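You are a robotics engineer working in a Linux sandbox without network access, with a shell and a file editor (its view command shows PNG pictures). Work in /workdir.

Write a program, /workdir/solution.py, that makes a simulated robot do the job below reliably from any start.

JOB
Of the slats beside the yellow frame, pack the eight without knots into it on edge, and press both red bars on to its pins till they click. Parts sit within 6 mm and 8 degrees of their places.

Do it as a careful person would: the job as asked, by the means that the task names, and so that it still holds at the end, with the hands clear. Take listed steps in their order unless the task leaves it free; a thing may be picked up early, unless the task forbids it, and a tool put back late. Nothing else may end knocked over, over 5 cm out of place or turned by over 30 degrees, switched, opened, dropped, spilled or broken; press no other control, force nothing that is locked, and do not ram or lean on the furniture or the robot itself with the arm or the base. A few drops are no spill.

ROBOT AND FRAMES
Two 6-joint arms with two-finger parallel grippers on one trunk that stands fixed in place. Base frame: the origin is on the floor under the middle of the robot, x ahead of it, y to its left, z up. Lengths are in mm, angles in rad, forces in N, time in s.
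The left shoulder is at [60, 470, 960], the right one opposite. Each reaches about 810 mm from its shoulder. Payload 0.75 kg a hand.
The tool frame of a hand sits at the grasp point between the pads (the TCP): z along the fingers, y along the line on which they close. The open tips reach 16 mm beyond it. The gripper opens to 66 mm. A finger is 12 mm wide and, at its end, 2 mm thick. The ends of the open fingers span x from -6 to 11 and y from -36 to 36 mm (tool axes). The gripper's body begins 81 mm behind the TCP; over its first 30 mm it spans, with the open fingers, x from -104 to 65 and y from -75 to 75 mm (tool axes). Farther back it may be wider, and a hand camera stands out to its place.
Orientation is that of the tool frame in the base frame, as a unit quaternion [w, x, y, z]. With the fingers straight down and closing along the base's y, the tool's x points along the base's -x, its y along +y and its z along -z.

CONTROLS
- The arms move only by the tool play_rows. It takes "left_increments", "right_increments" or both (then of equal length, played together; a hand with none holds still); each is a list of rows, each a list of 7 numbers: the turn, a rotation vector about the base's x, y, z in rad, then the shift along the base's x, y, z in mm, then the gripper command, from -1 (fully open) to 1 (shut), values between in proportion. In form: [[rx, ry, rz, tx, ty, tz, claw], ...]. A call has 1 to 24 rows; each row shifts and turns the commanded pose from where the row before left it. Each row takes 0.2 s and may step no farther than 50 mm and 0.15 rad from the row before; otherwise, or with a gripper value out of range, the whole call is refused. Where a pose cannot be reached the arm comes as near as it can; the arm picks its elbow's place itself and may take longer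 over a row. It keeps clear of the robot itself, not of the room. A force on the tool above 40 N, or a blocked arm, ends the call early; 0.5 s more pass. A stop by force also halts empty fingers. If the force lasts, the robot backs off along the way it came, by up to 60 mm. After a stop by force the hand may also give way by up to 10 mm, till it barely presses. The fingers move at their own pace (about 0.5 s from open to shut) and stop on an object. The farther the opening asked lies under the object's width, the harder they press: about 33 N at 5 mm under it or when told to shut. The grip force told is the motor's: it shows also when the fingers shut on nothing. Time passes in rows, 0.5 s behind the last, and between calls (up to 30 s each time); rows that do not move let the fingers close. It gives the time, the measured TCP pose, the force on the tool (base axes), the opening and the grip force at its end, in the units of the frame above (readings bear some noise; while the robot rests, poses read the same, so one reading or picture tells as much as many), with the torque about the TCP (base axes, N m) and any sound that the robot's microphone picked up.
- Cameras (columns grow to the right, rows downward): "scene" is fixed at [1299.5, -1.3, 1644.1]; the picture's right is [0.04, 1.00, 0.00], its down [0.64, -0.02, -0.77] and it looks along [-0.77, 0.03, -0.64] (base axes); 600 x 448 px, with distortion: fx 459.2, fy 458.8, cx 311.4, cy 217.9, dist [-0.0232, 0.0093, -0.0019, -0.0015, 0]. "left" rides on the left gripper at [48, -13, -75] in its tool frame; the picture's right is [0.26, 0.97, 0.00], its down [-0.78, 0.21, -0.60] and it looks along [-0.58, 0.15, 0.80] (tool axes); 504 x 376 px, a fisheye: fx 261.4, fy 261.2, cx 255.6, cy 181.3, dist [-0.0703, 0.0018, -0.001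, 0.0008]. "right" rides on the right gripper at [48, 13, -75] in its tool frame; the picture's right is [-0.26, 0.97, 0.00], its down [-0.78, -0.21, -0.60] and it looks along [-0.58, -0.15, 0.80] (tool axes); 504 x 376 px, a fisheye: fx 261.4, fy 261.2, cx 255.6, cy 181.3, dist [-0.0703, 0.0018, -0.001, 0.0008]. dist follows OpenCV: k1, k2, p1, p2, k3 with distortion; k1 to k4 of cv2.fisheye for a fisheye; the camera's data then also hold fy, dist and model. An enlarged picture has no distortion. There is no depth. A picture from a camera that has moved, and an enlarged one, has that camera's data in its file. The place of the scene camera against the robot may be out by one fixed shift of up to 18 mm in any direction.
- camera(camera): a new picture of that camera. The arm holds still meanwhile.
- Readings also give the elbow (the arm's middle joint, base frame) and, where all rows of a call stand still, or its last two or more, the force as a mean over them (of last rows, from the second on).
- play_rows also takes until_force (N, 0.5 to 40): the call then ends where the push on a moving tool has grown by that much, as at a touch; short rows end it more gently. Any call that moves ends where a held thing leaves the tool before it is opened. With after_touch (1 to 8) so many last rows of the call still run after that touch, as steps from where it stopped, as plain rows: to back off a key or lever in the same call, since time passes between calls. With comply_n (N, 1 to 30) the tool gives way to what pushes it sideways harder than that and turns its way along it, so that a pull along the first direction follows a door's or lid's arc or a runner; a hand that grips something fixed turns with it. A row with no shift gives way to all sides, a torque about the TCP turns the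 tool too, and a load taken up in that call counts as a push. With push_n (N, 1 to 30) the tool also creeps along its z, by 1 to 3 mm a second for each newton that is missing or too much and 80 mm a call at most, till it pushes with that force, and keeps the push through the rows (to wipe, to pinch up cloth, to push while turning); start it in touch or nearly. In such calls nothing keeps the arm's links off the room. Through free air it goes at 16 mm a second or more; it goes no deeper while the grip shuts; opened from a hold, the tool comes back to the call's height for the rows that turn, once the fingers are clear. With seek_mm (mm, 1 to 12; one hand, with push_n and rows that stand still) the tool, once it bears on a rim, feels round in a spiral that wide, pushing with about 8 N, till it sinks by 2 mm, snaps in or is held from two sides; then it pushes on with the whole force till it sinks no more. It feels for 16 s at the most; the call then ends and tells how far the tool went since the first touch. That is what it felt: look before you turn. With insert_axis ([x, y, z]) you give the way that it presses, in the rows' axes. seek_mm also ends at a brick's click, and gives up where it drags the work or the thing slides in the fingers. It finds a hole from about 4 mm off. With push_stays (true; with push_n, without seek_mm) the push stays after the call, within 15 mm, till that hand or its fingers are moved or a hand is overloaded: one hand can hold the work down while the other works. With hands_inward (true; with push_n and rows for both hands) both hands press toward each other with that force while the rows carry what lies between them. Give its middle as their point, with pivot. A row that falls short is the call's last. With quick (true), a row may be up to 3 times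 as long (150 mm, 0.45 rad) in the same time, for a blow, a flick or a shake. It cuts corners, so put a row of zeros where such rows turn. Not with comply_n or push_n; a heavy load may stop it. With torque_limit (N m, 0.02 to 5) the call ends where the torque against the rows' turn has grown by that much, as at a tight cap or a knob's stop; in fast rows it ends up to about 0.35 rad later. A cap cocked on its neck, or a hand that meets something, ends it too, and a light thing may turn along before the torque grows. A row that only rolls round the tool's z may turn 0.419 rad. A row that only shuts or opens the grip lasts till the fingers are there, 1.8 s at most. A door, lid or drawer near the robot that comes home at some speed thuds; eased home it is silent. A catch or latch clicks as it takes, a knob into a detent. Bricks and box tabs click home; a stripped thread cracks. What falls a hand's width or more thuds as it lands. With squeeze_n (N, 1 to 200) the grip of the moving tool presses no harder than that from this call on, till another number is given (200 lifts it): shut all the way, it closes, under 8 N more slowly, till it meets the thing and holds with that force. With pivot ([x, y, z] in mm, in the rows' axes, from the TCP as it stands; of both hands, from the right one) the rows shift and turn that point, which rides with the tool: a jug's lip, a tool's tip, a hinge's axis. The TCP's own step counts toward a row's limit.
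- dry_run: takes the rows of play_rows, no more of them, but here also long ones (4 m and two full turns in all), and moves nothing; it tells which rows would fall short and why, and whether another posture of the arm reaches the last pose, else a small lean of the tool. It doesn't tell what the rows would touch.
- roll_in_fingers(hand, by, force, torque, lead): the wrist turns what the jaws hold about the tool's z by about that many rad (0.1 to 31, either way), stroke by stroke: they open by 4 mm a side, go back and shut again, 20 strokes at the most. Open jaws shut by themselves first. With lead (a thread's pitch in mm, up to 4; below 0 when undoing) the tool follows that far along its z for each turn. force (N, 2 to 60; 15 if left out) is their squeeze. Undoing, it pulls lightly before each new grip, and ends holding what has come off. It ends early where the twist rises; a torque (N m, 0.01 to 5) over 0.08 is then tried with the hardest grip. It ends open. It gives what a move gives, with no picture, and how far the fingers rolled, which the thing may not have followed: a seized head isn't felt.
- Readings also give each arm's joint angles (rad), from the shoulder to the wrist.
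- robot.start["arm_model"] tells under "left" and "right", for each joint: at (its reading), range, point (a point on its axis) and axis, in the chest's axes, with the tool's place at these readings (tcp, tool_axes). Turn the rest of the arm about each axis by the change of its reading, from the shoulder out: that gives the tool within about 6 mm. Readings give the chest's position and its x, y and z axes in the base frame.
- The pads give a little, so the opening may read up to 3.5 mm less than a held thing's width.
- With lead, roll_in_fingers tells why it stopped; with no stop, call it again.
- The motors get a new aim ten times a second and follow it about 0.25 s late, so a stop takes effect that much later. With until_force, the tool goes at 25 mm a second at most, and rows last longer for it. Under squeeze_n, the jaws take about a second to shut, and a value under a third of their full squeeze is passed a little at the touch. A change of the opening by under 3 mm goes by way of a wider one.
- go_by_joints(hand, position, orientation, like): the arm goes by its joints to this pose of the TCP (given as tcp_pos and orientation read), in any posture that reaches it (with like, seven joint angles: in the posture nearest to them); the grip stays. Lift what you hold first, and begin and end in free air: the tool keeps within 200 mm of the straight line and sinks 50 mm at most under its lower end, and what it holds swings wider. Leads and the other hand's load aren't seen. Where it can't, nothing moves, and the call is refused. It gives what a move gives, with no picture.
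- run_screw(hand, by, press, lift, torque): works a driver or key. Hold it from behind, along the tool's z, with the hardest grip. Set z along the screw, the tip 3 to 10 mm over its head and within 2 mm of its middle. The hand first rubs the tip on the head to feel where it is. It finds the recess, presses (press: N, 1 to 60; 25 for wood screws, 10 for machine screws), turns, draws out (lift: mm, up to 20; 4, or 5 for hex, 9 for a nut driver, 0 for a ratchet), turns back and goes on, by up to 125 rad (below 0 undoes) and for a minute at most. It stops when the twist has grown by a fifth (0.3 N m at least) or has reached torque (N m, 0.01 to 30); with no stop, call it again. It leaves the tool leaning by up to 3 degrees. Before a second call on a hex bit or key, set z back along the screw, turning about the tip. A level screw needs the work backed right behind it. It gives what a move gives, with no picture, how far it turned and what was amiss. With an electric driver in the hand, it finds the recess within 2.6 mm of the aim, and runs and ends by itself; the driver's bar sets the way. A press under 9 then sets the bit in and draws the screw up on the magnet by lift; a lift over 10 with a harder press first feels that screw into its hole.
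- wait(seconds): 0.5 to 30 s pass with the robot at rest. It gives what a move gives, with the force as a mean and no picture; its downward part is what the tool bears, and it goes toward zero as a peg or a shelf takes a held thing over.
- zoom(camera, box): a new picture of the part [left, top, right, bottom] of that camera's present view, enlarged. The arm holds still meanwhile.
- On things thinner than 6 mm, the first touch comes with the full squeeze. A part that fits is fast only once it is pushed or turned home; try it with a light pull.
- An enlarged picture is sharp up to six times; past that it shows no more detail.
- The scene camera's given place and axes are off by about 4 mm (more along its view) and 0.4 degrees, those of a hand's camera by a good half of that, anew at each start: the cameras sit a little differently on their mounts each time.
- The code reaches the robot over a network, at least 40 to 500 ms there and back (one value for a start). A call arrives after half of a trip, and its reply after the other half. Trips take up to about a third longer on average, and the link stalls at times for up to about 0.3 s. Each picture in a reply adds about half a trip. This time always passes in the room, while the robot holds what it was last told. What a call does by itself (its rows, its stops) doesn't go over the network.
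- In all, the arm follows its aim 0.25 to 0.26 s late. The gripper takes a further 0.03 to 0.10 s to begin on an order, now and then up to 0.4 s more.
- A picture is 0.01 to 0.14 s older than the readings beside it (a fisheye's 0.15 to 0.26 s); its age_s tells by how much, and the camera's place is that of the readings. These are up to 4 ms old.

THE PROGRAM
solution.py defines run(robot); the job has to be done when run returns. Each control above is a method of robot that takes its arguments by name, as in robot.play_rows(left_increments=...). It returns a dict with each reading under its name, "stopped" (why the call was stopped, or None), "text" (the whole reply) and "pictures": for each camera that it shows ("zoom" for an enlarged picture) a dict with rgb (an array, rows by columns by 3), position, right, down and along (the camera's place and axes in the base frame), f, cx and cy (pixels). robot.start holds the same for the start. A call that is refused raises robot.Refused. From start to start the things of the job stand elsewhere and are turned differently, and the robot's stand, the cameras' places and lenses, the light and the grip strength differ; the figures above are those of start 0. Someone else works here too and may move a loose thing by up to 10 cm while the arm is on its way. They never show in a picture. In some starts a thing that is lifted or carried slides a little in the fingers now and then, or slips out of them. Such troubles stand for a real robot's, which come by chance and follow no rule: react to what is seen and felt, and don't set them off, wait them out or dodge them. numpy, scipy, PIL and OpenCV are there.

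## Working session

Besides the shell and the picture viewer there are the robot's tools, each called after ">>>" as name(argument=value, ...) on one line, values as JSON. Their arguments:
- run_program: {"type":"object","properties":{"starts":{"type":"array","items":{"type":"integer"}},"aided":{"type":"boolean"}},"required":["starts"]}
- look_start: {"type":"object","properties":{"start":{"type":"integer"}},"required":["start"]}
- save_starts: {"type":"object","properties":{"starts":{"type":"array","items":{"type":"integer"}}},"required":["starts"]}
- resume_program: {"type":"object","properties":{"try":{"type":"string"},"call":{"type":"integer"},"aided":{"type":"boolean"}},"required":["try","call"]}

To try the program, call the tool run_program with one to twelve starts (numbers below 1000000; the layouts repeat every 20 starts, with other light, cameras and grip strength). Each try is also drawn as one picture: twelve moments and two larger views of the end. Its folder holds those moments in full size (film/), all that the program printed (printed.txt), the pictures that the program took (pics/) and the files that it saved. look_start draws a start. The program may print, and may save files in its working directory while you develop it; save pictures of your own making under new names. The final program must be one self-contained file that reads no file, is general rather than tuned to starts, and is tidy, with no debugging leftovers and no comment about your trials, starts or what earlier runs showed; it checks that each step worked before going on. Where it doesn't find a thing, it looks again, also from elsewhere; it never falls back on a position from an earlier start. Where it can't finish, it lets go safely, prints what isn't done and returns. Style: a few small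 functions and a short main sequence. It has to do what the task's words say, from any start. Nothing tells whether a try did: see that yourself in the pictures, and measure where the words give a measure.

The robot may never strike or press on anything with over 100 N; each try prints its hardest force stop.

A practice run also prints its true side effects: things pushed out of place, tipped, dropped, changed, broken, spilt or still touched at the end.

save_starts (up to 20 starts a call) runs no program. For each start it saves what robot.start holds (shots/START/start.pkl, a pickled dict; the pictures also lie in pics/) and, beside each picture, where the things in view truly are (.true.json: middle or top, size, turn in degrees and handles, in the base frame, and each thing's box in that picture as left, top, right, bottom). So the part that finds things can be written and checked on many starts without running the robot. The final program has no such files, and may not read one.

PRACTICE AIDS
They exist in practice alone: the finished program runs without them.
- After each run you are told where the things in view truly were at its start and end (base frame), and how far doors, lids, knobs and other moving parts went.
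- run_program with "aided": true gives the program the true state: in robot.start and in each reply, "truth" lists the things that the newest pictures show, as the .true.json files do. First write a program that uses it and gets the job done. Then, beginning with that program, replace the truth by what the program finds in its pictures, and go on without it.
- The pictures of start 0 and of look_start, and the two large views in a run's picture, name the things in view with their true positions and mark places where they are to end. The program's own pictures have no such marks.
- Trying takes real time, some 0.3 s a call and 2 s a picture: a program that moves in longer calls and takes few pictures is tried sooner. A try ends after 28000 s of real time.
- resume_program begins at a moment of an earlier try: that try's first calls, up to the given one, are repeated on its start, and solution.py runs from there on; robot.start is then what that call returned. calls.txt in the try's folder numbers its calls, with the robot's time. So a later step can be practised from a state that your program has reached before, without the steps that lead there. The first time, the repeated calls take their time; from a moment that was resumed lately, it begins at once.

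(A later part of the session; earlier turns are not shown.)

View /workdir/pics/m0.png

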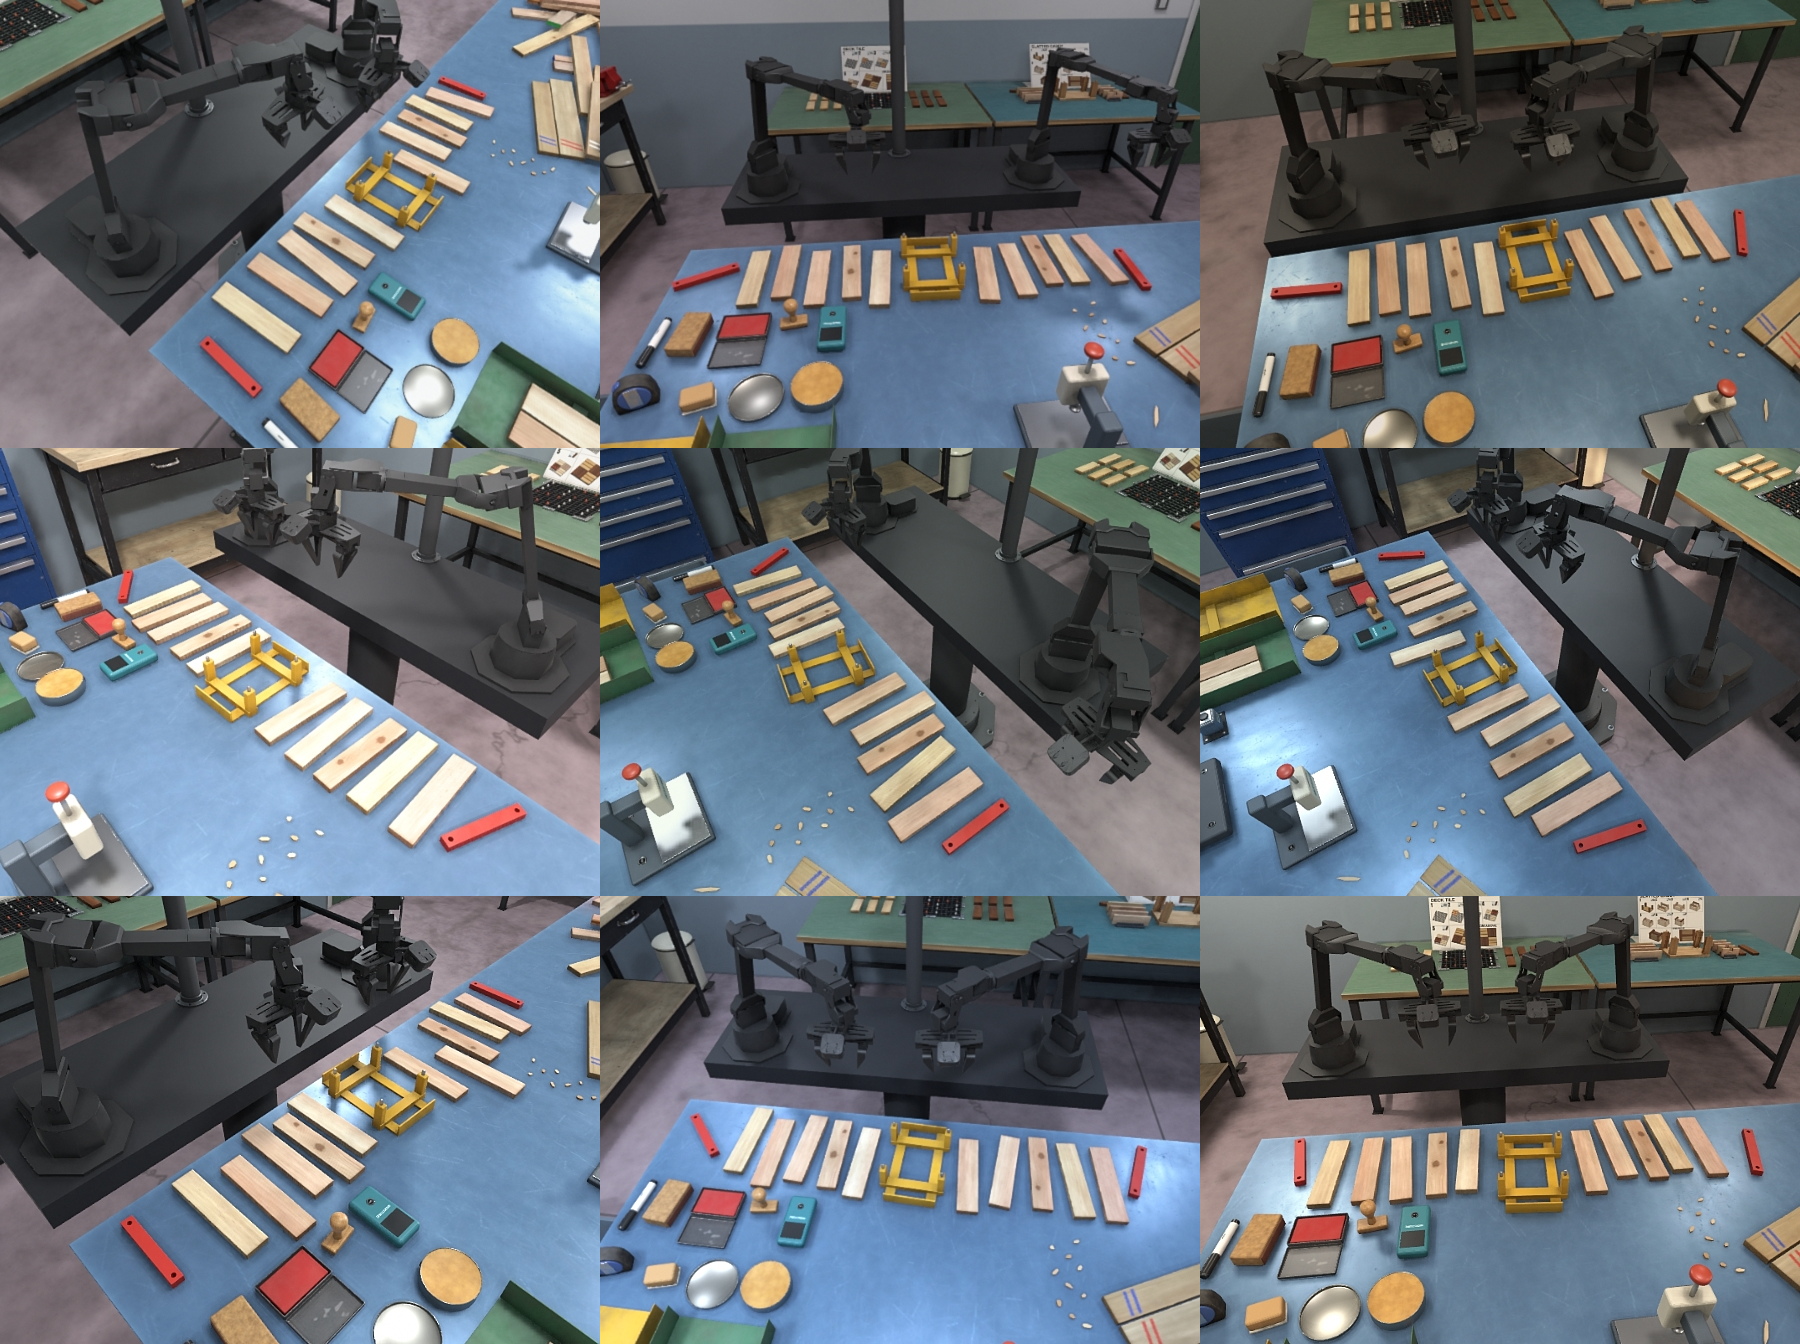

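```bash
cd /workdir; cat > solution.py <<'EOF'
import numpy as np
def run(robot):
    s=robot.start
    print(s.keys())
    for t in s['truth']: print(t)
    for t in s['truth']:
        if t['name'] in('pack frame','keeper bar'):
            p=s['pictures']['scene']
            d=np.array(t['centre'])-p['position']
            u=p['cx']+p['f']*d@p['right']/(d@p['along']); v=p['cy']+p['f']*d@p['down']/(d@p['along'])
            w=p['f']/(d@p['along'])*(150 if t['name']=='pack frame' else 110)
            r=robot.zoom(camera='scene',box=[int(u-w),int(v-w*.75),int(u+w),int(v+w*.75)])
            print({k:(v if k!='rgb' else v.shape) for k,v in r['pictures']['zoom'].items()})
            print(r['text'])
EOF
```

```text
(no output)
```

>>> run_program(starts=[0,5,8], aided=true)

```text
start 0: the program ran to its end; ended at 2 s after 3 calls; force stops 0; side effects: none; picture: runs/003_start0/film.png
truly, at the start (base frame, mm): pack frame middle [504.0, 97.0, 840.0], turned -95.0 degrees; clean short slat middle [560.0, 239.0, 807.0], turned -2.0 degrees; clean short slat middle [524.0, 321.0, 807.0], turned 1.0 degrees; clean short slat middle [541.0, 464.0, 807.0], turned -4.0 degrees; clean short slat middle [486.0, 554.0, 807.0], turned 1.0 degrees; clean short slat middle [480.0, -57.0, 807.0], turned -3.0 degrees; clean short slat middle [502.0, -218.0, 807.0], turned 4.0 degrees; clean short slat middle [505.0, -294.0, 807.0], turned 1.0 degrees; clean short slat middle [485.0, -380.0, 807.0], turned -10.0 degrees; keeper bar middle [454.0, 647.0, 808.0], turned -18.0 degrees; keeper bar middle [518.0, -496.0, 808.0], turned 10.0 degrees; knotty short slat middle [504.0, 392.0, 807.0], turned 0.0 degrees; knotty short slat middle [503.0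, -130.0, 807.0], turned 1.0 degrees; meter on key middle [678.0, -170.0, 825.0], slid to -0.0 (shut 0.0, open 2.0)
truly, at the end (base frame, mm): pack frame middle [504.0, 97.0, 840.0], turned -95.0 degrees; clean short slat middle [560.0, 239.0, 807.0], turned -2.0 degrees; clean short slat middle [524.0, 321.0, 807.0], turned 1.0 degrees; clean short slat middle [541.0, 464.0, 807.0], turned -4.0 degrees; clean short slat middle [486.0, 554.0, 807.0], turned 1.0 degrees; clean short slat middle [480.0, -57.0, 807.0], turned -3.0 degrees; clean short slat middle [502.0, -218.0, 807.0], turned 4.0 degrees; clean short slat middle [505.0, -294.0, 807.0], turned 1.0 degrees; clean short slat middle [485.0, -380.0, 807.0], turned -10.0 degrees; keeper bar middle [454.0, 647.0, 808.0], turned -18.0 degrees; keeper bar middle [518.0, -496.0, 808.0], turned 10.0 degrees; knotty short slat middle [504.0, 392.0, 807.0], turned 0.0 degrees; knotty short slat middle [503.0, -130.0, 807.0], turned 1.0 degrees; meter on key middle [678.0, -170.0, 825.0], slid to -0.0 (shut 0.0, open 2.0)
truly, parts that move: meter on key slides from 0 (shut) to 2 (open) mm: -0 at the start, -0 to -0 on the way, -0 at the end
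: [220.0, 50.0, 15.0], 'yaw': -4.0, 'tilt': 0, 'foot_top_z': [800.0, 815.0]}
{'name': 'clean short slat', 'centre': [486.0, 554.0, 807.0], 'size': [220.0, 50.0, 15.0], 'yaw': 1.0, 'tilt': 0, 'foot_top_z': [800.0, 815.0]}
{'name': 'clean short slat', 'centre': [480.0, -57.0, 807.0], 'size': [220.0, 50.0, 15.0], 'yaw': -3.0, 'tilt': 0, 'foot_top_z': [800.0, 815.0]}
{'name': 'clean short slat', 'centre': [502.0, -218.0, 807.0], 'size': [220.0, 50.0, 15.0], 'yaw': 4.0, 'tilt': 0, 'foot_top_z': [800.0, 815.0]}
{'name': 'clean short slat', 'centre': [505.0, -294.0, 807.0], 'size': [220.0, 50.0, 15.0], 'yaw': 1.0, 'tilt': 0, 'foot_top_z': [800.0, 815.0]}
{'name': 'clean short slat', 'centre': [485.0, -380.0, 807.0], 'size': [220.0, 50.0, 15.0], 'yaw': -10.0, 'tilt': 0, 'foot_top_z': [800.0, 815.0]}
{'name': 'keeper bar', 'centre': [454.0, 647.0, 808.0], 'size': [164.0, 24.0, 16.0], 'yaw': -18.0, 'tilt': 0, 'foot_top_z': [800.0, 816.0]}
{'name': 'keeper bar', 'centre': [518.0, -496.0, 808.0], 'size': [164.0, 24.0, 16.0], 'yaw': 10.0, 'tilt': 0, 'foot_top_z': [800.0, 816.0]}
{'name': 'knotty short slat', 'centre': [504.0, 392.0, 807.0], 'size': [220.0, 47.0, 15.0], 'yaw': 0.0, 'tilt': 0, 'foot_top_z': [800.0, 815.0]}
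{'name': 'knotty short slat', 'centre': [503.0, -130.0, 807.0], 'size': [220.0, 47.0, 15.0], 'yaw': 1.0, 'tilt': 0, 'foot_top_z': [800.0, 815.0]}
{'name': 'meter on key', 'centre': [678.0, -170.0, 825.0], 'handles': [[678.0, -170.0, 827.0]], 'moves': 'slides', 'axis': [0.0, 0.0, -1.0], 'now': -0.0, 'shut_open': [0.0, 2.0]}
{'position': array([ 1.2995e+03, -1.3000e+00,  1.6441e+03]), 'right': array([0.0358, 0.9994, 0.    ]), 'down': array([ 0.6371, -0.0228, -0.7705]), 'along': array([-0.77  ,  0.0276, -0.6375]), 'f': 2243.6, 'cx': 164.3, 'cy': 4.4, 'age_s': 0.081, 'rgb': (447, 600, 3)}
4.89 times; it has an f, cx and cy of its own
{'position': array([ 1.2995e+03, -1.3000e+00,  1.6441e+03]), 'right': array([0.0358, 0.9994, 0.    ]), 'down': array([ 0.6371, -0.0228, -0.7705]), 'along': array([-0.77  ,  0.0276, -0.6375]), 'f': 3204.1, 'cx': -1358.9, 'cy': -22.5, 'age_s': 0.077, 'rgb': (447, 600, 3)}
6.98 times; it has an f, cx and cy of its own
{'position': array([ 1.2995e+03, -1.3000e+00,  1.6441e+03]), 'right': array([0.0358, 0.9994, 0.    ]), 'down': array([ 0.6371, -0.0228, -0.7705]), 'along': array([-0.77  ,  0.0276, -0.6375]), 'f': 2979.6, 'cx': 1696.7, 'cy': -196.8, 'age_s': 0.083, 'rgb': (447, 600, 3)}
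6.49 times; it has an f, cx and cy of its own

start 5: the program ran to its end; ended at 1 s after 3 calls; force stops 0; side effects: none; picture: runs/003_start5/film.png
truly, at the start (base frame, mm): pack frame middle [529.0, 79.0, 840.0], turned -87.0 degrees; clean short slat middle [513.0, 228.0, 807.0], turned -1.0 degrees; clean short slat middle [509.0, 310.0, 807.0], turned 4.0 degrees; clean short slat middle [490.0, 463.0, 807.0], turned 2.0 degrees; clean short slat middle [484.0, 553.0, 807.0], turned 5.0 degrees; clean short slat middle [505.0, -48.0, 807.0], turned 0.0 degrees; clean short slat middle [512.0, -224.0, 807.0], turned -1.0 degrees; clean short slat middle [518.0, -297.0, 807.0], turned -2.0 degrees; clean short slat middle [502.0, -376.0, 807.0], turned 0.0 degrees; keeper bar middle [470.0, 647.0, 808.0], turned -19.0 degrees; keeper bar middle [550.0, -509.0, 808.0], turned -123.0 degrees; knotty short slat middle [503.0, -130.0, 807.0], turned 1.0 degrees; knotty short slat middle [503.0, 392.0, 807.0], turned 0.0 degrees; meter on key middle [678.0, -170.0, 825.0], slid to -0.0 (shut 0.0, open 2.0); rubber stamp middle [680.0, -260.0, 839.0], turned -82.0 degrees; moisture meter middle [710.0, -170.0, 813.0], turned -90.0 degrees
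truly, at the end (base frame, mm): pack frame middle [529.0, 79.0, 840.0], turned -87.0 degrees; clean short slat middle [513.0, 228.0, 807.0], turned -1.0 degrees; clean short slat middle [509.0, 310.0, 807.0], turned 4.0 degrees; clean short slat middle [490.0, 463.0, 807.0], turned 2.0 degrees; clean short slat middle [484.0, 553.0, 807.0], turned 5.0 degrees; clean short slat middle [505.0, -48.0, 807.0], turned 0.0 degrees; clean short slat middle [512.0, -224.0, 807.0], turned -1.0 degrees; clean short slat middle [518.0, -297.0, 807.0], turned -2.0 degrees; clean short slat middle [502.0, -376.0, 807.0], turned 0.0 degrees; keeper bar middle [470.0, 647.0, 808.0], turned -19.0 degrees; keeper bar middle [550.0, -509.0, 808.0], turned -123.0 degrees; knotty short slat middle [503.0, -130.0, 807.0], turned 1.0 degrees; knotty short slat middle [503.0, 392.0, 807.0], turned 0.0 degrees; meter on key middle [678.0, -170.0, 825.0], slid to -0.0 (shut 0.0, open 2.0); rubber stamp middle [680.0, -260.0, 839.0], turned -82.0 degrees; moisture meter middle [710.0, -170.0, 813.0], turned -90.0 degrees
truly, parts that move: meter on key slides from 0 (shut) to 2 (open) mm: -0 at the start, -0 to -0 on the way, -0 at the end
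: [220.0, 50.0, 15.0], 'yaw': 0.0, 'tilt': 0, 'foot_top_z': [800.0, 815.0]}
{'name': 'clean short slat', 'centre': [512.0, -224.0, 807.0], 'size': [220.0, 50.0, 15.0], 'yaw': -1.0, 'tilt': 0, 'foot_top_z': [800.0, 815.0]}
{'name': 'clean short slat', 'centre': [518.0, -297.0, 807.0], 'size': [220.0, 50.0, 15.0], 'yaw': -2.0, 'tilt': 0, 'foot_top_z': [800.0, 815.0]}
{'name': 'clean short slat', 'centre': [502.0, -376.0, 807.0], 'size': [220.0, 50.0, 15.0], 'yaw': 0.0, 'tilt': 0, 'foot_top_z': [800.0, 815.0]}
{'name': 'keeper bar', 'centre': [470.0, 647.0, 808.0], 'size': [164.0, 24.0, 16.0], 'yaw': -19.0, 'tilt': 0, 'foot_top_z': [800.0, 816.0]}
{'name': 'keeper bar', 'centre': [550.0, -509.0, 808.0], 'size': [164.0, 24.0, 16.0], 'yaw': -123.0, 'tilt': 0, 'foot_top_z': [800.0, 816.0]}
{'name': 'knotty short slat', 'centre': [503.0, -130.0, 807.0], 'size': [220.0, 47.0, 15.0], 'yaw': 1.0, 'tilt': 0, 'foot_top_z': [800.0, 815.0]}
{'name': 'knotty short slat', 'centre': [503.0, 392.0, 807.0], 'size': [220.0, 47.0, 15.0], 'yaw': 0.0, 'tilt': 0, 'foot_top_z': [800.0, 815.0]}
{'name': 'meter on key', 'centre': [678.0, -170.0, 825.0], 'handles': [[678.0, -170.0, 827.0]], 'moves': 'slides', 'axis': [0.0, 0.0, -1.0], 'now': -0.0, 'shut_open': [0.0, 2.0]}
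{'name': 'rubber stamp', 'centre': [680.0, -260.0, 839.0], 'size': [62.0, 32.0, 78.0], 'yaw': -82.0, 'tilt': 0, 'foot_top_z': [800.0, 878.0], 'handles': [[680.0, -260.0, 861.0]]}
{'name': 'moisture meter', 'centre': [710.0, -170.0, 813.0], 'size': [62.0, 124.0, 27.0], 'yaw': -90.0, 'tilt': 0, 'foot_top_z': [800.0, 827.0]}
{'position': array([1012.6,  796.2, 1581.1]), 'right': array([-0.7324,  0.6809,  0.    ]), 'down': array([ 0.4377,  0.4708, -0.766 ]), 'along': array([-0.5215, -0.561 , -0.6429]), 'f': 2250.6, 'cx': 570.0, 'cy': 188.7, 'age_s': 0.02, 'rgb': (447, 600, 3)}
4.50 times; it has an f, cx and cy of its own
{'position': array([1012.6,  796.2, 1581.1]), 'right': array([-0.7324,  0.6809,  0.    ]), 'down': array([ 0.4377,  0.4708, -0.766 ]), 'along': array([-0.5215, -0.561 , -0.6429]), 'f': 2269.9, 'cx': -482.9, 'cy': -530.4, 'age_s': 0.044, 'rgb': (447, 600, 3)}
4.54 times; it has an f, cx and cy of its own
{'position': array([1012.6,  796.2, 1581.1]), 'right': array([-0.7324,  0.6809,  0.    ]), 'down': array([ 0.4377,  0.4708, -0.766 ]), 'along': array([-0.5215, -0.561 , -0.6429]), 'f': 3973.2, 'cx': 1792.6, 'cy': 835.4, 'age_s': 0.015, 'rgb': (447, 600, 3)}
7.95 times; it has an f, cx and cy of its own

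start 8: the program ran to its end; ended at 0 s after 3 calls; force stops 0; side effects: none; picture: runs/003_start8/film.png
truly, at the start (base frame, mm): pack frame middle [387.0, 82.0, 840.0], turned -92.0 degrees; clean short slat middle [421.0, 219.0, 807.0], turned 178.0 degrees; clean short slat middle [509.0, 321.0, 807.0], turned 1.0 degrees; clean short slat middle [377.0, 486.0, 807.0], turned 2.0 degrees; clean short slat middle [403.0, 566.0, 807.0], turned -4.0 degrees; clean short slat middle [377.0, -61.0, 807.0], turned 1.0 degrees; clean short slat middle [381.0, -199.0, 807.0], turned 180.0 degrees; clean short slat middle [421.0, -286.0, 807.0], turned -1.0 degrees; clean short slat middle [386.0, -373.0, 807.0], turned 1.0 degrees; keeper bar middle [361.0, 662.0, 808.0], turned 180.0 degrees; keeper bar middle [369.0, -504.0, 808.0], turned -1.0 degrees; knotty short slat middle [403.0, -130.0, 807.0], turned 1.0 degrees; meter on key middle [578.0, -170.0, 825.0], slid to -0.0 (shut 0.0, open 2.0); knotty short slat middle [404.0, 392.0, 807.0], turned 0.0 degrees; rubber stamp middle [580.0, -260.0, 839.0], turned -82.0 degrees; moisture meter middle [610.0, -170.0, 813.0], turned -90.0 degrees
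truly, at the end (base frame, mm): pack frame middle [387.0, 82.0, 840.0], turned -92.0 degrees; clean short slat middle [421.0, 219.0, 807.0], turned 178.0 degrees; clean short slat middle [509.0, 321.0, 807.0], turned 1.0 degrees; clean short slat middle [377.0, 486.0, 807.0], turned 2.0 degrees; clean short slat middle [403.0, 566.0, 807.0], turned -4.0 degrees; clean short slat middle [377.0, -61.0, 807.0], turned 1.0 degrees; clean short slat middle [381.0, -199.0, 807.0], turned 180.0 degrees; clean short slat middle [421.0, -286.0, 807.0], turned -1.0 degrees; clean short slat middle [386.0, -373.0, 807.0], turned 1.0 degrees; keeper bar middle [361.0, 662.0, 808.0], turned 180.0 degrees; keeper bar middle [369.0, -504.0, 808.0], turned -1.0 degrees; knotty short slat middle [403.0, -130.0, 807.0], turned 1.0 degrees; meter on key middle [578.0, -170.0, 825.0], slid to -0.0 (shut 0.0, open 2.0); knotty short slat middle [404.0, 392.0, 807.0], turned 0.0 degrees; rubber stamp middle [580.0, -260.0, 839.0], turned -82.0 degrees; moisture meter middle [610.0, -170.0, 813.0], turned -90.0 degrees
truly, parts that move: meter on key slides from 0 (shut) to 2 (open) mm: -0 at the start, -0 to -0 on the way, -0 at the end
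, 'size': [220.0, 50.0, 15.0], 'yaw': 1.0, 'tilt': 0, 'foot_top_z': [800.0, 815.0]}
{'name': 'clean short slat', 'centre': [381.0, -199.0, 807.0], 'size': [220.0, 50.0, 15.0], 'yaw': 180.0, 'tilt': 0, 'foot_top_z': [800.0, 815.0]}
{'name': 'clean short slat', 'centre': [421.0, -286.0, 807.0], 'size': [220.0, 50.0, 15.0], 'yaw': -1.0, 'tilt': 0, 'foot_top_z': [800.0, 815.0]}
{'name': 'clean short slat', 'centre': [386.0, -373.0, 807.0], 'size': [220.0, 50.0, 15.0], 'yaw': 1.0, 'tilt': 0, 'foot_top_z': [800.0, 815.0]}
{'name': 'keeper bar', 'centre': [361.0, 662.0, 808.0], 'size': [164.0, 24.0, 16.0], 'yaw': 180.0, 'tilt': 0, 'foot_top_z': [800.0, 816.0]}
{'name': 'keeper bar', 'centre': [369.0, -504.0, 808.0], 'size': [164.0, 24.0, 16.0], 'yaw': -1.0, 'tilt': 0, 'foot_top_z': [800.0, 816.0]}
{'name': 'knotty short slat', 'centre': [403.0, -130.0, 807.0], 'size': [220.0, 47.0, 15.0], 'yaw': 1.0, 'tilt': 0, 'foot_top_z': [800.0, 815.0]}
{'name': 'meter on key', 'centre': [578.0, -170.0, 825.0], 'handles': [[578.0, -170.0, 827.0]], 'moves': 'slides', 'axis': [0.0, 0.0, -1.0], 'now': -0.0, 'shut_open': [0.0, 2.0]}
{'name': 'knotty short slat', 'centre': [404.0, 392.0, 807.0], 'size': [220.0, 47.0, 15.0], 'yaw': 0.0, 'tilt': 0, 'foot_top_z': [800.0, 815.0]}
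{'name': 'rubber stamp', 'centre': [580.0, -260.0, 839.0], 'size': [62.0, 32.0, 78.0], 'yaw': -82.0, 'tilt': 0, 'foot_top_z': [800.0, 878.0], 'handles': [[580.0, -260.0, 861.0]]}
{'name': 'moisture meter', 'centre': [610.0, -170.0, 813.0], 'size': [62.0, 124.0, 27.0], 'yaw': -90.0, 'tilt': 0, 'foot_top_z': [800.0, 827.0]}
{'position': array([ 873.8, -634.6, 1590.8]), 'right': array([0.7133, 0.7009, 0.    ]), 'down': array([ 0.4936, -0.5023, -0.71  ]), 'along': array([-0.4976,  0.5064, -0.7042]), 'f': 2253.4, 'cx': -7.3, 'cy': 360.0, 'age_s': 0.105, 'rgb': (447, 600, 3)}
4.50 times; it has an f, cx and cy of its own
{'position': array([ 873.8, -634.6, 1590.8]), 'right': array([0.7133, 0.7009, 0.    ]), 'down': array([ 0.4936, -0.5023, -0.71  ]), 'along': array([-0.4976,  0.5064, -0.7042]), 'f': 3900.6, 'cx': -1153.0, 'cy': 1160.2, 'age_s': 0.101, 'rgb': (447, 600, 3)}
7.78 times; it has an f, cx and cy of its own
{'position': array([ 873.8, -634.6, 1590.8]), 'right': array([0.7133, 0.7009, 0.    ]), 'down': array([ 0.4936, -0.5023, -0.71  ]), 'along': array([-0.4976,  0.5064, -0.7042]), 'f': 2320.7, 'cx': 1024.8, 'cy': -423.2, 'age_s': 0.108, 'rgb': (447, 600, 3)}
4.63 times; it has an f, cx and cy of its own
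```

```bash
cd /workdir; ls -R runs/003_start0; cat runs/003_start0/calls.txt; cat > mont.py <<'EOF'
import sys
from PIL import Image
out=sys.argv[1]; n=int(sys.argv[2]); fs=sys.argv[3:]
ims=[Image.open(f).convert('RGB') for f in fs]
w=max(i.width for i in ims); h=max(i.height for i in ims)
W=Image.new('RGB',(w*n,h*((len(ims)+n-1)//n)))
for k,i in enumerate(ims): W.paste(i,(w*(k%n),h*(k//n)))
W.save(out)
EOF
python3 mont.py pics/a.png 3 runs/003_start{0,5,8}/pics/*zoom*.png
```

```text
runs/003_start0:
calls.txt
film
film.png
pics
printed.txt
solution.py

runs/003_start0/film:
00_0s.png
01_0s.png
02_0s.png
03_0s.png
04_0s.png
05_0s.png
06_2s.png
07_2s.png
08_2s.png
09_2s.png
10_2s.png
11_2s.png

runs/003_start0/pics:
000_left.json
000_left.png
000_right.json
000_right.png
000_scene.json
000_scene.png
001_zoom.json
001_zoom.png
002_zoom.json
002_zoom.png
003_zoom.json
003_zoom.png
1 0.2 s zoom
2 0.8 s zoom
3 1.3 s zoom
```

View /workdir/pics/a.png

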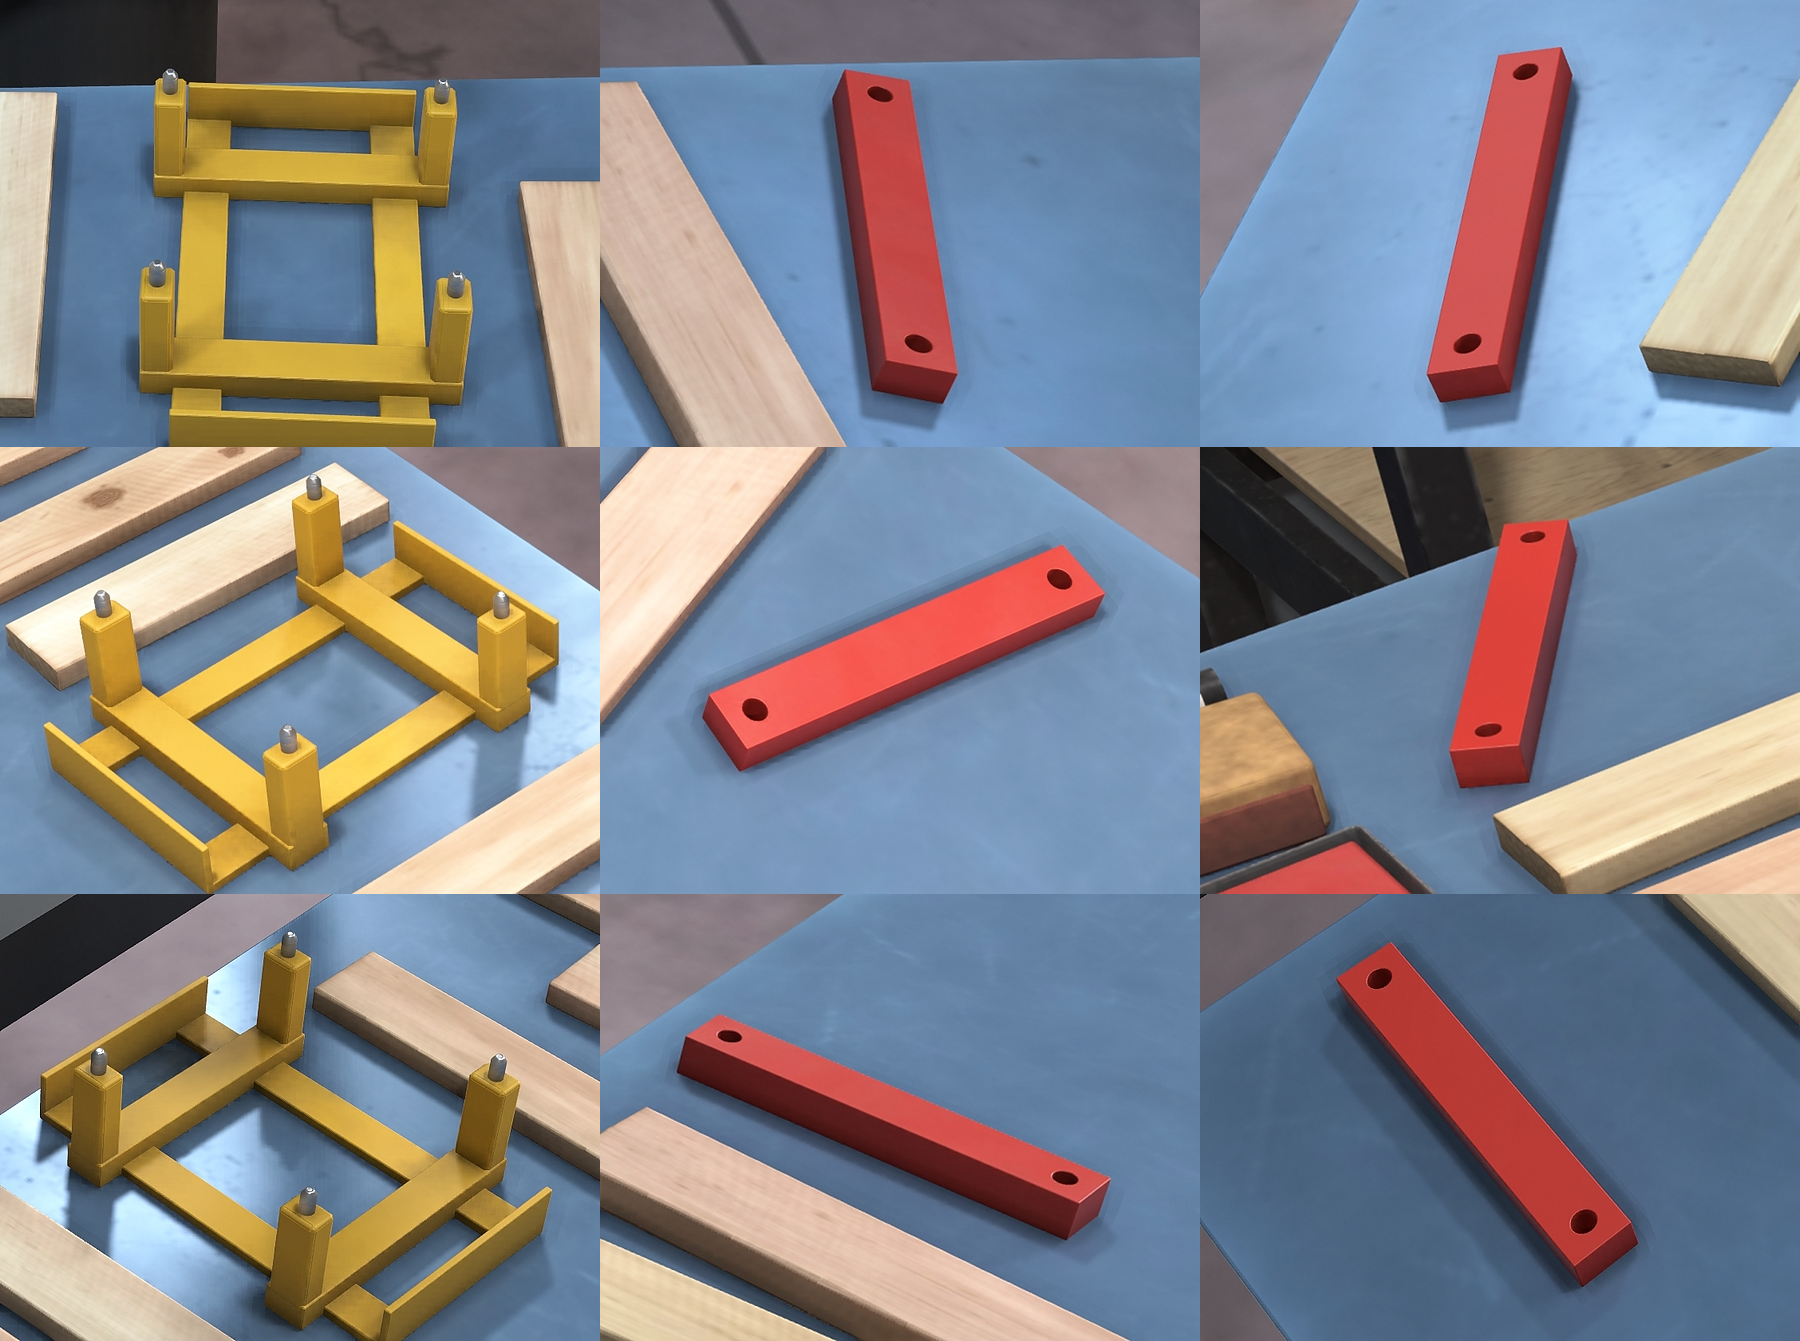

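View /workdir/runs/003_start5/film.png

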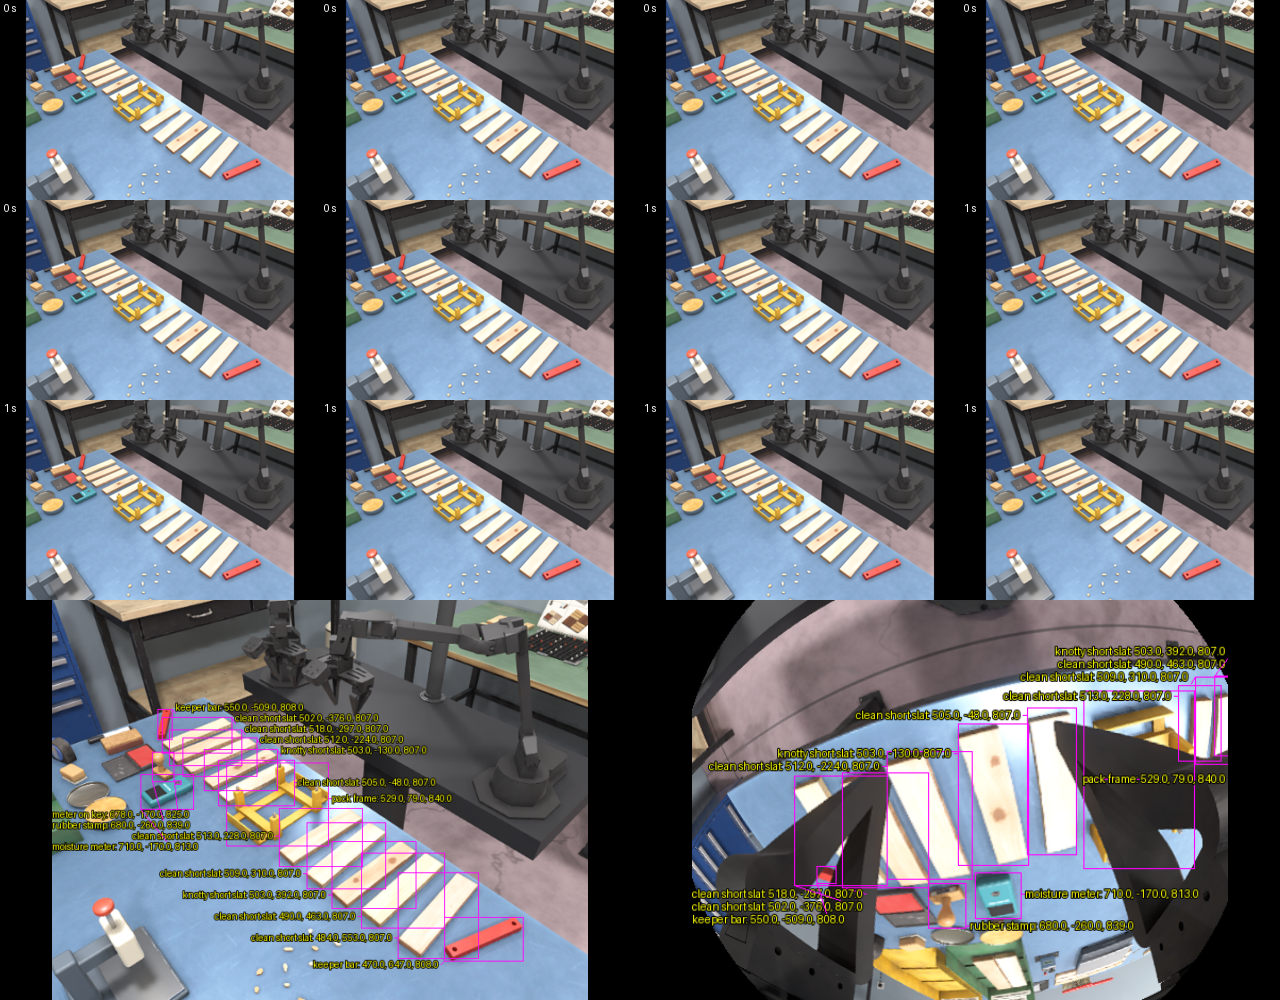

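```bash
cd /workdir; python3 -c "
from PIL import Image
i=Image.open('runs/003_start5/pics/001_zoom.png'); i.resize((1800,1341),Image.BICUBIC).save('pics/a.png')"; cat runs/003_start5/pics/001_zoom.json
```

```text
{"position": [1012.6, 796.2, 1581.1], "right": [-0.7324, 0.6809, 0.0], "down": [0.4377, 0.4708, -0.766], "along": [-0.5215, -0.561, -0.6429], "f": 2250.6, "cx": 570.0, "cy": 188.7, "age_s": 0.02}
```

View /workdir/pics/a.png

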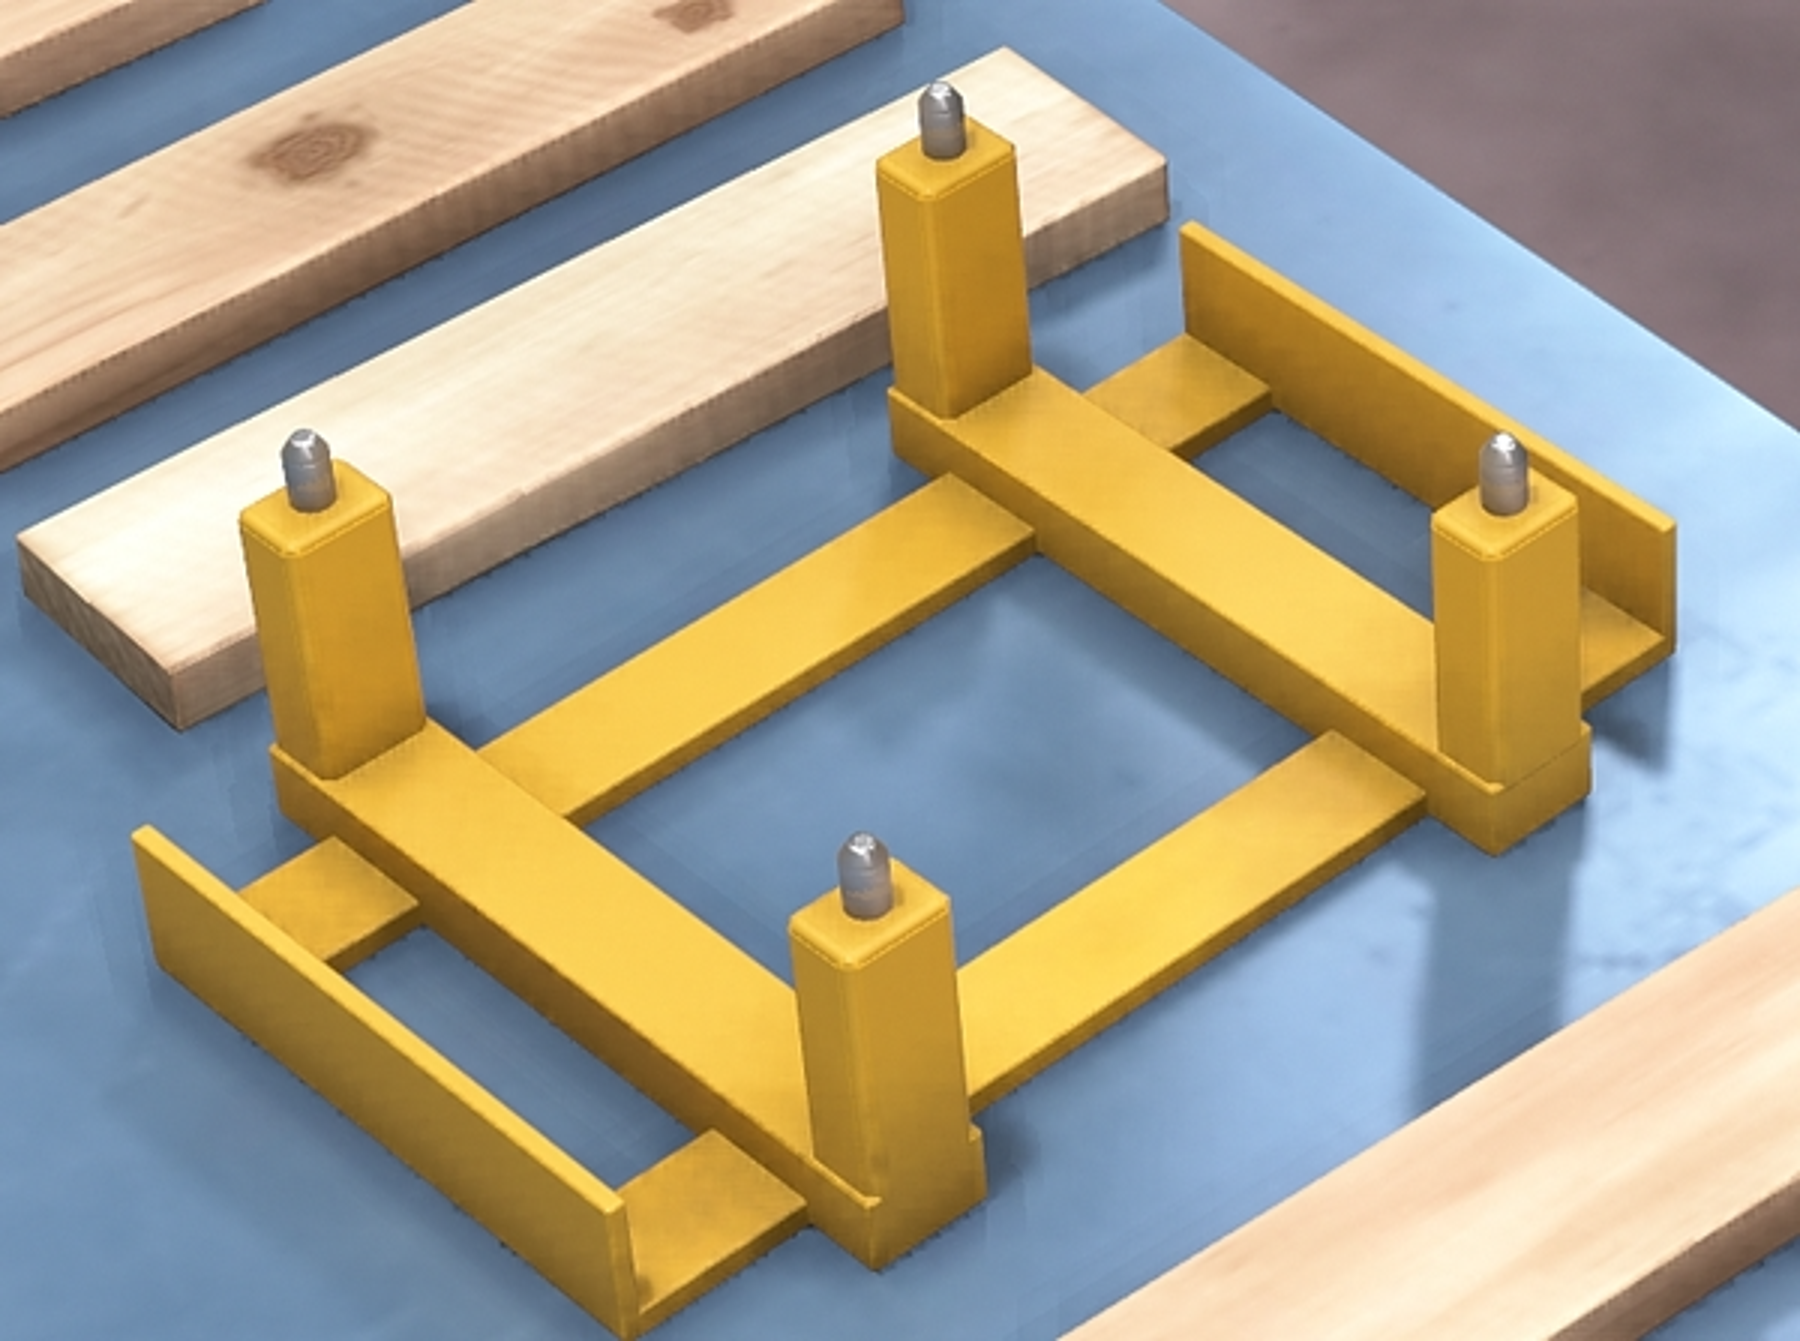

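```bash
cd /workdir; cat > fitframe.py <<'EOF'
import numpy as np, json
from scipy.optimize import least_squares
c=json.load(open('runs/003_start5/pics/001_zoom.json'))
names='bx0 bx1 bz wx wy wz ry0 ry1 rz px0 px1 py0 py1 pz qx qy qz by ex'.split()
init=[55,80,14,113,60,30,40,60,5,55,80,62,78,66,68,70,80,78,117]
P='''qx,-qy,qz 305 436;-qx,-qy,qz 940 88;-qx,qy,qz 1503 438;qx,qy,qz 863 838;
bx1,-by,bz 272 745;bx1,by,bz 875 1205;bx1,by,0 878 1270;bx0,by,0 985 1193;bx0,by,bz 980 1128;
-bx0,-by,bz 890 390;-bx0,by,bz 1495 795;-bx0,by,0 1495 855;-bx1,by,bz 1590 730;-bx1,by,0 1590 790;
ex,-wy,wz 133 833;ex,wy,wz 607 1212;wx,wy,wz 622 1200;wx,-wy,wz 148 825;ex,-wy,0 160 968;
-wx,-wy,wz 1181 229;-ex,-wy,wz 1195 221;-ex,wy,wz 1675 523;-wx,wy,wz 1662 532;-ex,wy,0 1675 650;
-bx0,-ry1,rz 949 473;-bx0,-ry0,rz 1033 531;-bx0,ry0,rz 1333 730;-bx0,ry1,rz 1425 793;bx1,-ry1,rz 335 838;bx1,-ry0,rz 417 902;bx1,ry0,rz 714 1128;bx1,ry1,rz 805 1200;
px1,py0,pz 785 920;px1,py1,pz 850 968;px0,py1,pz 953 898;-px0,py0,pz 1428 515;-px0,py1,pz 1495 560;-px1,py1,pz 1581 498;px1,-py1,pz 236 512;px1,-py0,pz 292 555;px0,-py0,pz 395 493'''
pts=[p.split() for p in P.replace('\n','').split(';')]
def res(v):
    env=dict(zip(names,v[4:])); x,y,z,a=v[:4]
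    R=np.array([[np.cos(a),-np.sin(a),0],[np.sin(a),np.cos(a),0],[0,0,1]])
    out=[]
    for e,u,w in pts:
        d=R@np.array(eval(e,{},env),float)+[x,y,z]-np.array(c['position'])
        out+=[c['cx']+c['f']*d@c['right']/(d@c['along'])-(int(u)-1)/3,c['cy']+c['f']*d@c['down']/(d@c['along'])-(int(w)-1)/3]
    return out+[10*(env['ex']-117)]
r=least_squares(res,[529,79,800,0.05]+init)
print(r.x[:4],np.degrees(r.x[3]),{k:round(float(v),1) for k,v in zip(names,r.x[4:])},np.std(r.fun))
EOF
python3 fitframe.py
```

```text
[5.24384881e+02 7.69094451e+01 8.07918109e+02 4.68948028e-02] 2.686874281874246 {'bx0': 56.4, 'bx1': 79.8, 'bz': 14.6, 'wx': 113.8, 'wy': 61.7, 'wz': 28.7, 'ry0': 38.8, 'ry1': 61.7, 'rz': 4.3, 'px0': 57.7, 'px1': 78.6, 'py0': 62.9, 'py1': 78.2, 'pz': 65.5, 'qx': 68.0, 'qy': 70.2, 'qz': 79.8, 'by': 78.0, 'ex': 117.0} 0.7070918124777081
```

```bash
cd /workdir; mkdir -p dev; cat > dev/base0.py <<'EOF'
import pickle, time
import numpy as np
from scipy.spatial.transform import Rotation as Rot
np.set_printoptions(precision=2,suppress=True,linewidth=200)
DOWN=np.diag([-1.,1,-1])
def rot(v): return Rot.from_rotvec(v).as_matrix()
def rv(R): return Rot.from_matrix(R).as_rotvec()
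def pose(r,h):
    q=r[h+'_orientation']
    return np.array(r[h+'_tcp_pos'],float),Rot.from_quat([*q[1:],q[0]]).as_matrix()
class Arm:
    def __init__(s,robot,h):
        s.robot,s.h=robot,h; s.p,s.R=pose(robot.start,h); s.g=-1; s.r=robot.start
    def go(s,p,R=None,g=None,step=30,still=0,**kw):
        R=s.R if R is None else R
        if g is not None: s.g=g
        d=np.array(p,float)-s.p; w=rv(R@s.R.T)
        n=int(max(1,np.ceil(np.linalg.norm(d)/step),np.ceil(np.linalg.norm(w)/.12)))
        rows=[[*map(float,w/n),*map(float,d/n),s.g]]*n+[[0,0,0,0,0,0,s.g]]*still
        while rows:
            s.r=s.robot.play_rows(**{s.h+'_increments':rows[:24]},**kw); rows=rows[24:]
        s.p,s.R=np.array(p,float),R
        q,Q=pose(s.r,s.h)
        print(s.h,'t',s.r['clock'],'cmd',s.p,'err',q-s.p,np.degrees(rv(Q@R.T)),'F',s.r[s.h+'_contact_force'],'w',s.r[s.h+'_grip_width'],s.r['stopped'],list(s.r['pictures']))
        return s.r
def truth(r,name): return [t for t in r['truth'] if name in t['name']]
EOF
cat dev/base0.py > solution.py; cat >> solution.py <<'EOF'
def run(robot):
    L=Arm(robot,'left'); log=[]
    f=np.array(truth(robot.start,'frame')[0]['centre'])
    def shot():
        r=robot.camera(camera='left'); log.append((L.r,r))
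    t0=time.time()
    r=L.go(L.p); print(r['text']); print([k for k in r])
    for i in range(2): L.go(L.p)
    R=rot([0,-.4,0])@DOWN
    L.go([f[0]-20,f[1],960],R); shot()
    for i in range(2): L.go(L.p)
    for ax in range(3):
        for d in [1,1,1,1,2,-1,-1,-1,-1,-2,-4,4]:
            L.go(L.p+d*np.eye(3)[ax])
    for d,w in [([0,0,-50],[0,0,0]),([0,50,0],[0,0,0]),([0,-50,0],[0,0,0]),([-40,0,40],[0,0.3,0]),([0,0,0],[0,-.5,0]),([0,0,0],[0,0,-.5]),([0,0,0],[0,0,1.0]),([0,0,0],[0,0,-.5])]:
        L.go(L.p+d,rot(w)@L.R); shot()
    L.go(L.p,g=1,still=3); shot()
    L.go(L.p,g=0.5,still=3); shot()
    r=robot.zoom(camera='left',box=[150,80,350,230]); print(r['text'],{k:v for k,v in r['pictures']['zoom'].items() if k!='rgb'})
    print(robot.dry_run(left_increments=[[0,0,0,300,0,0,0]])['text'])
    pickle.dump(log,open('log.pkl','wb'))
    print(time.time()-t0)
EOF
```

```text
(no output)
```

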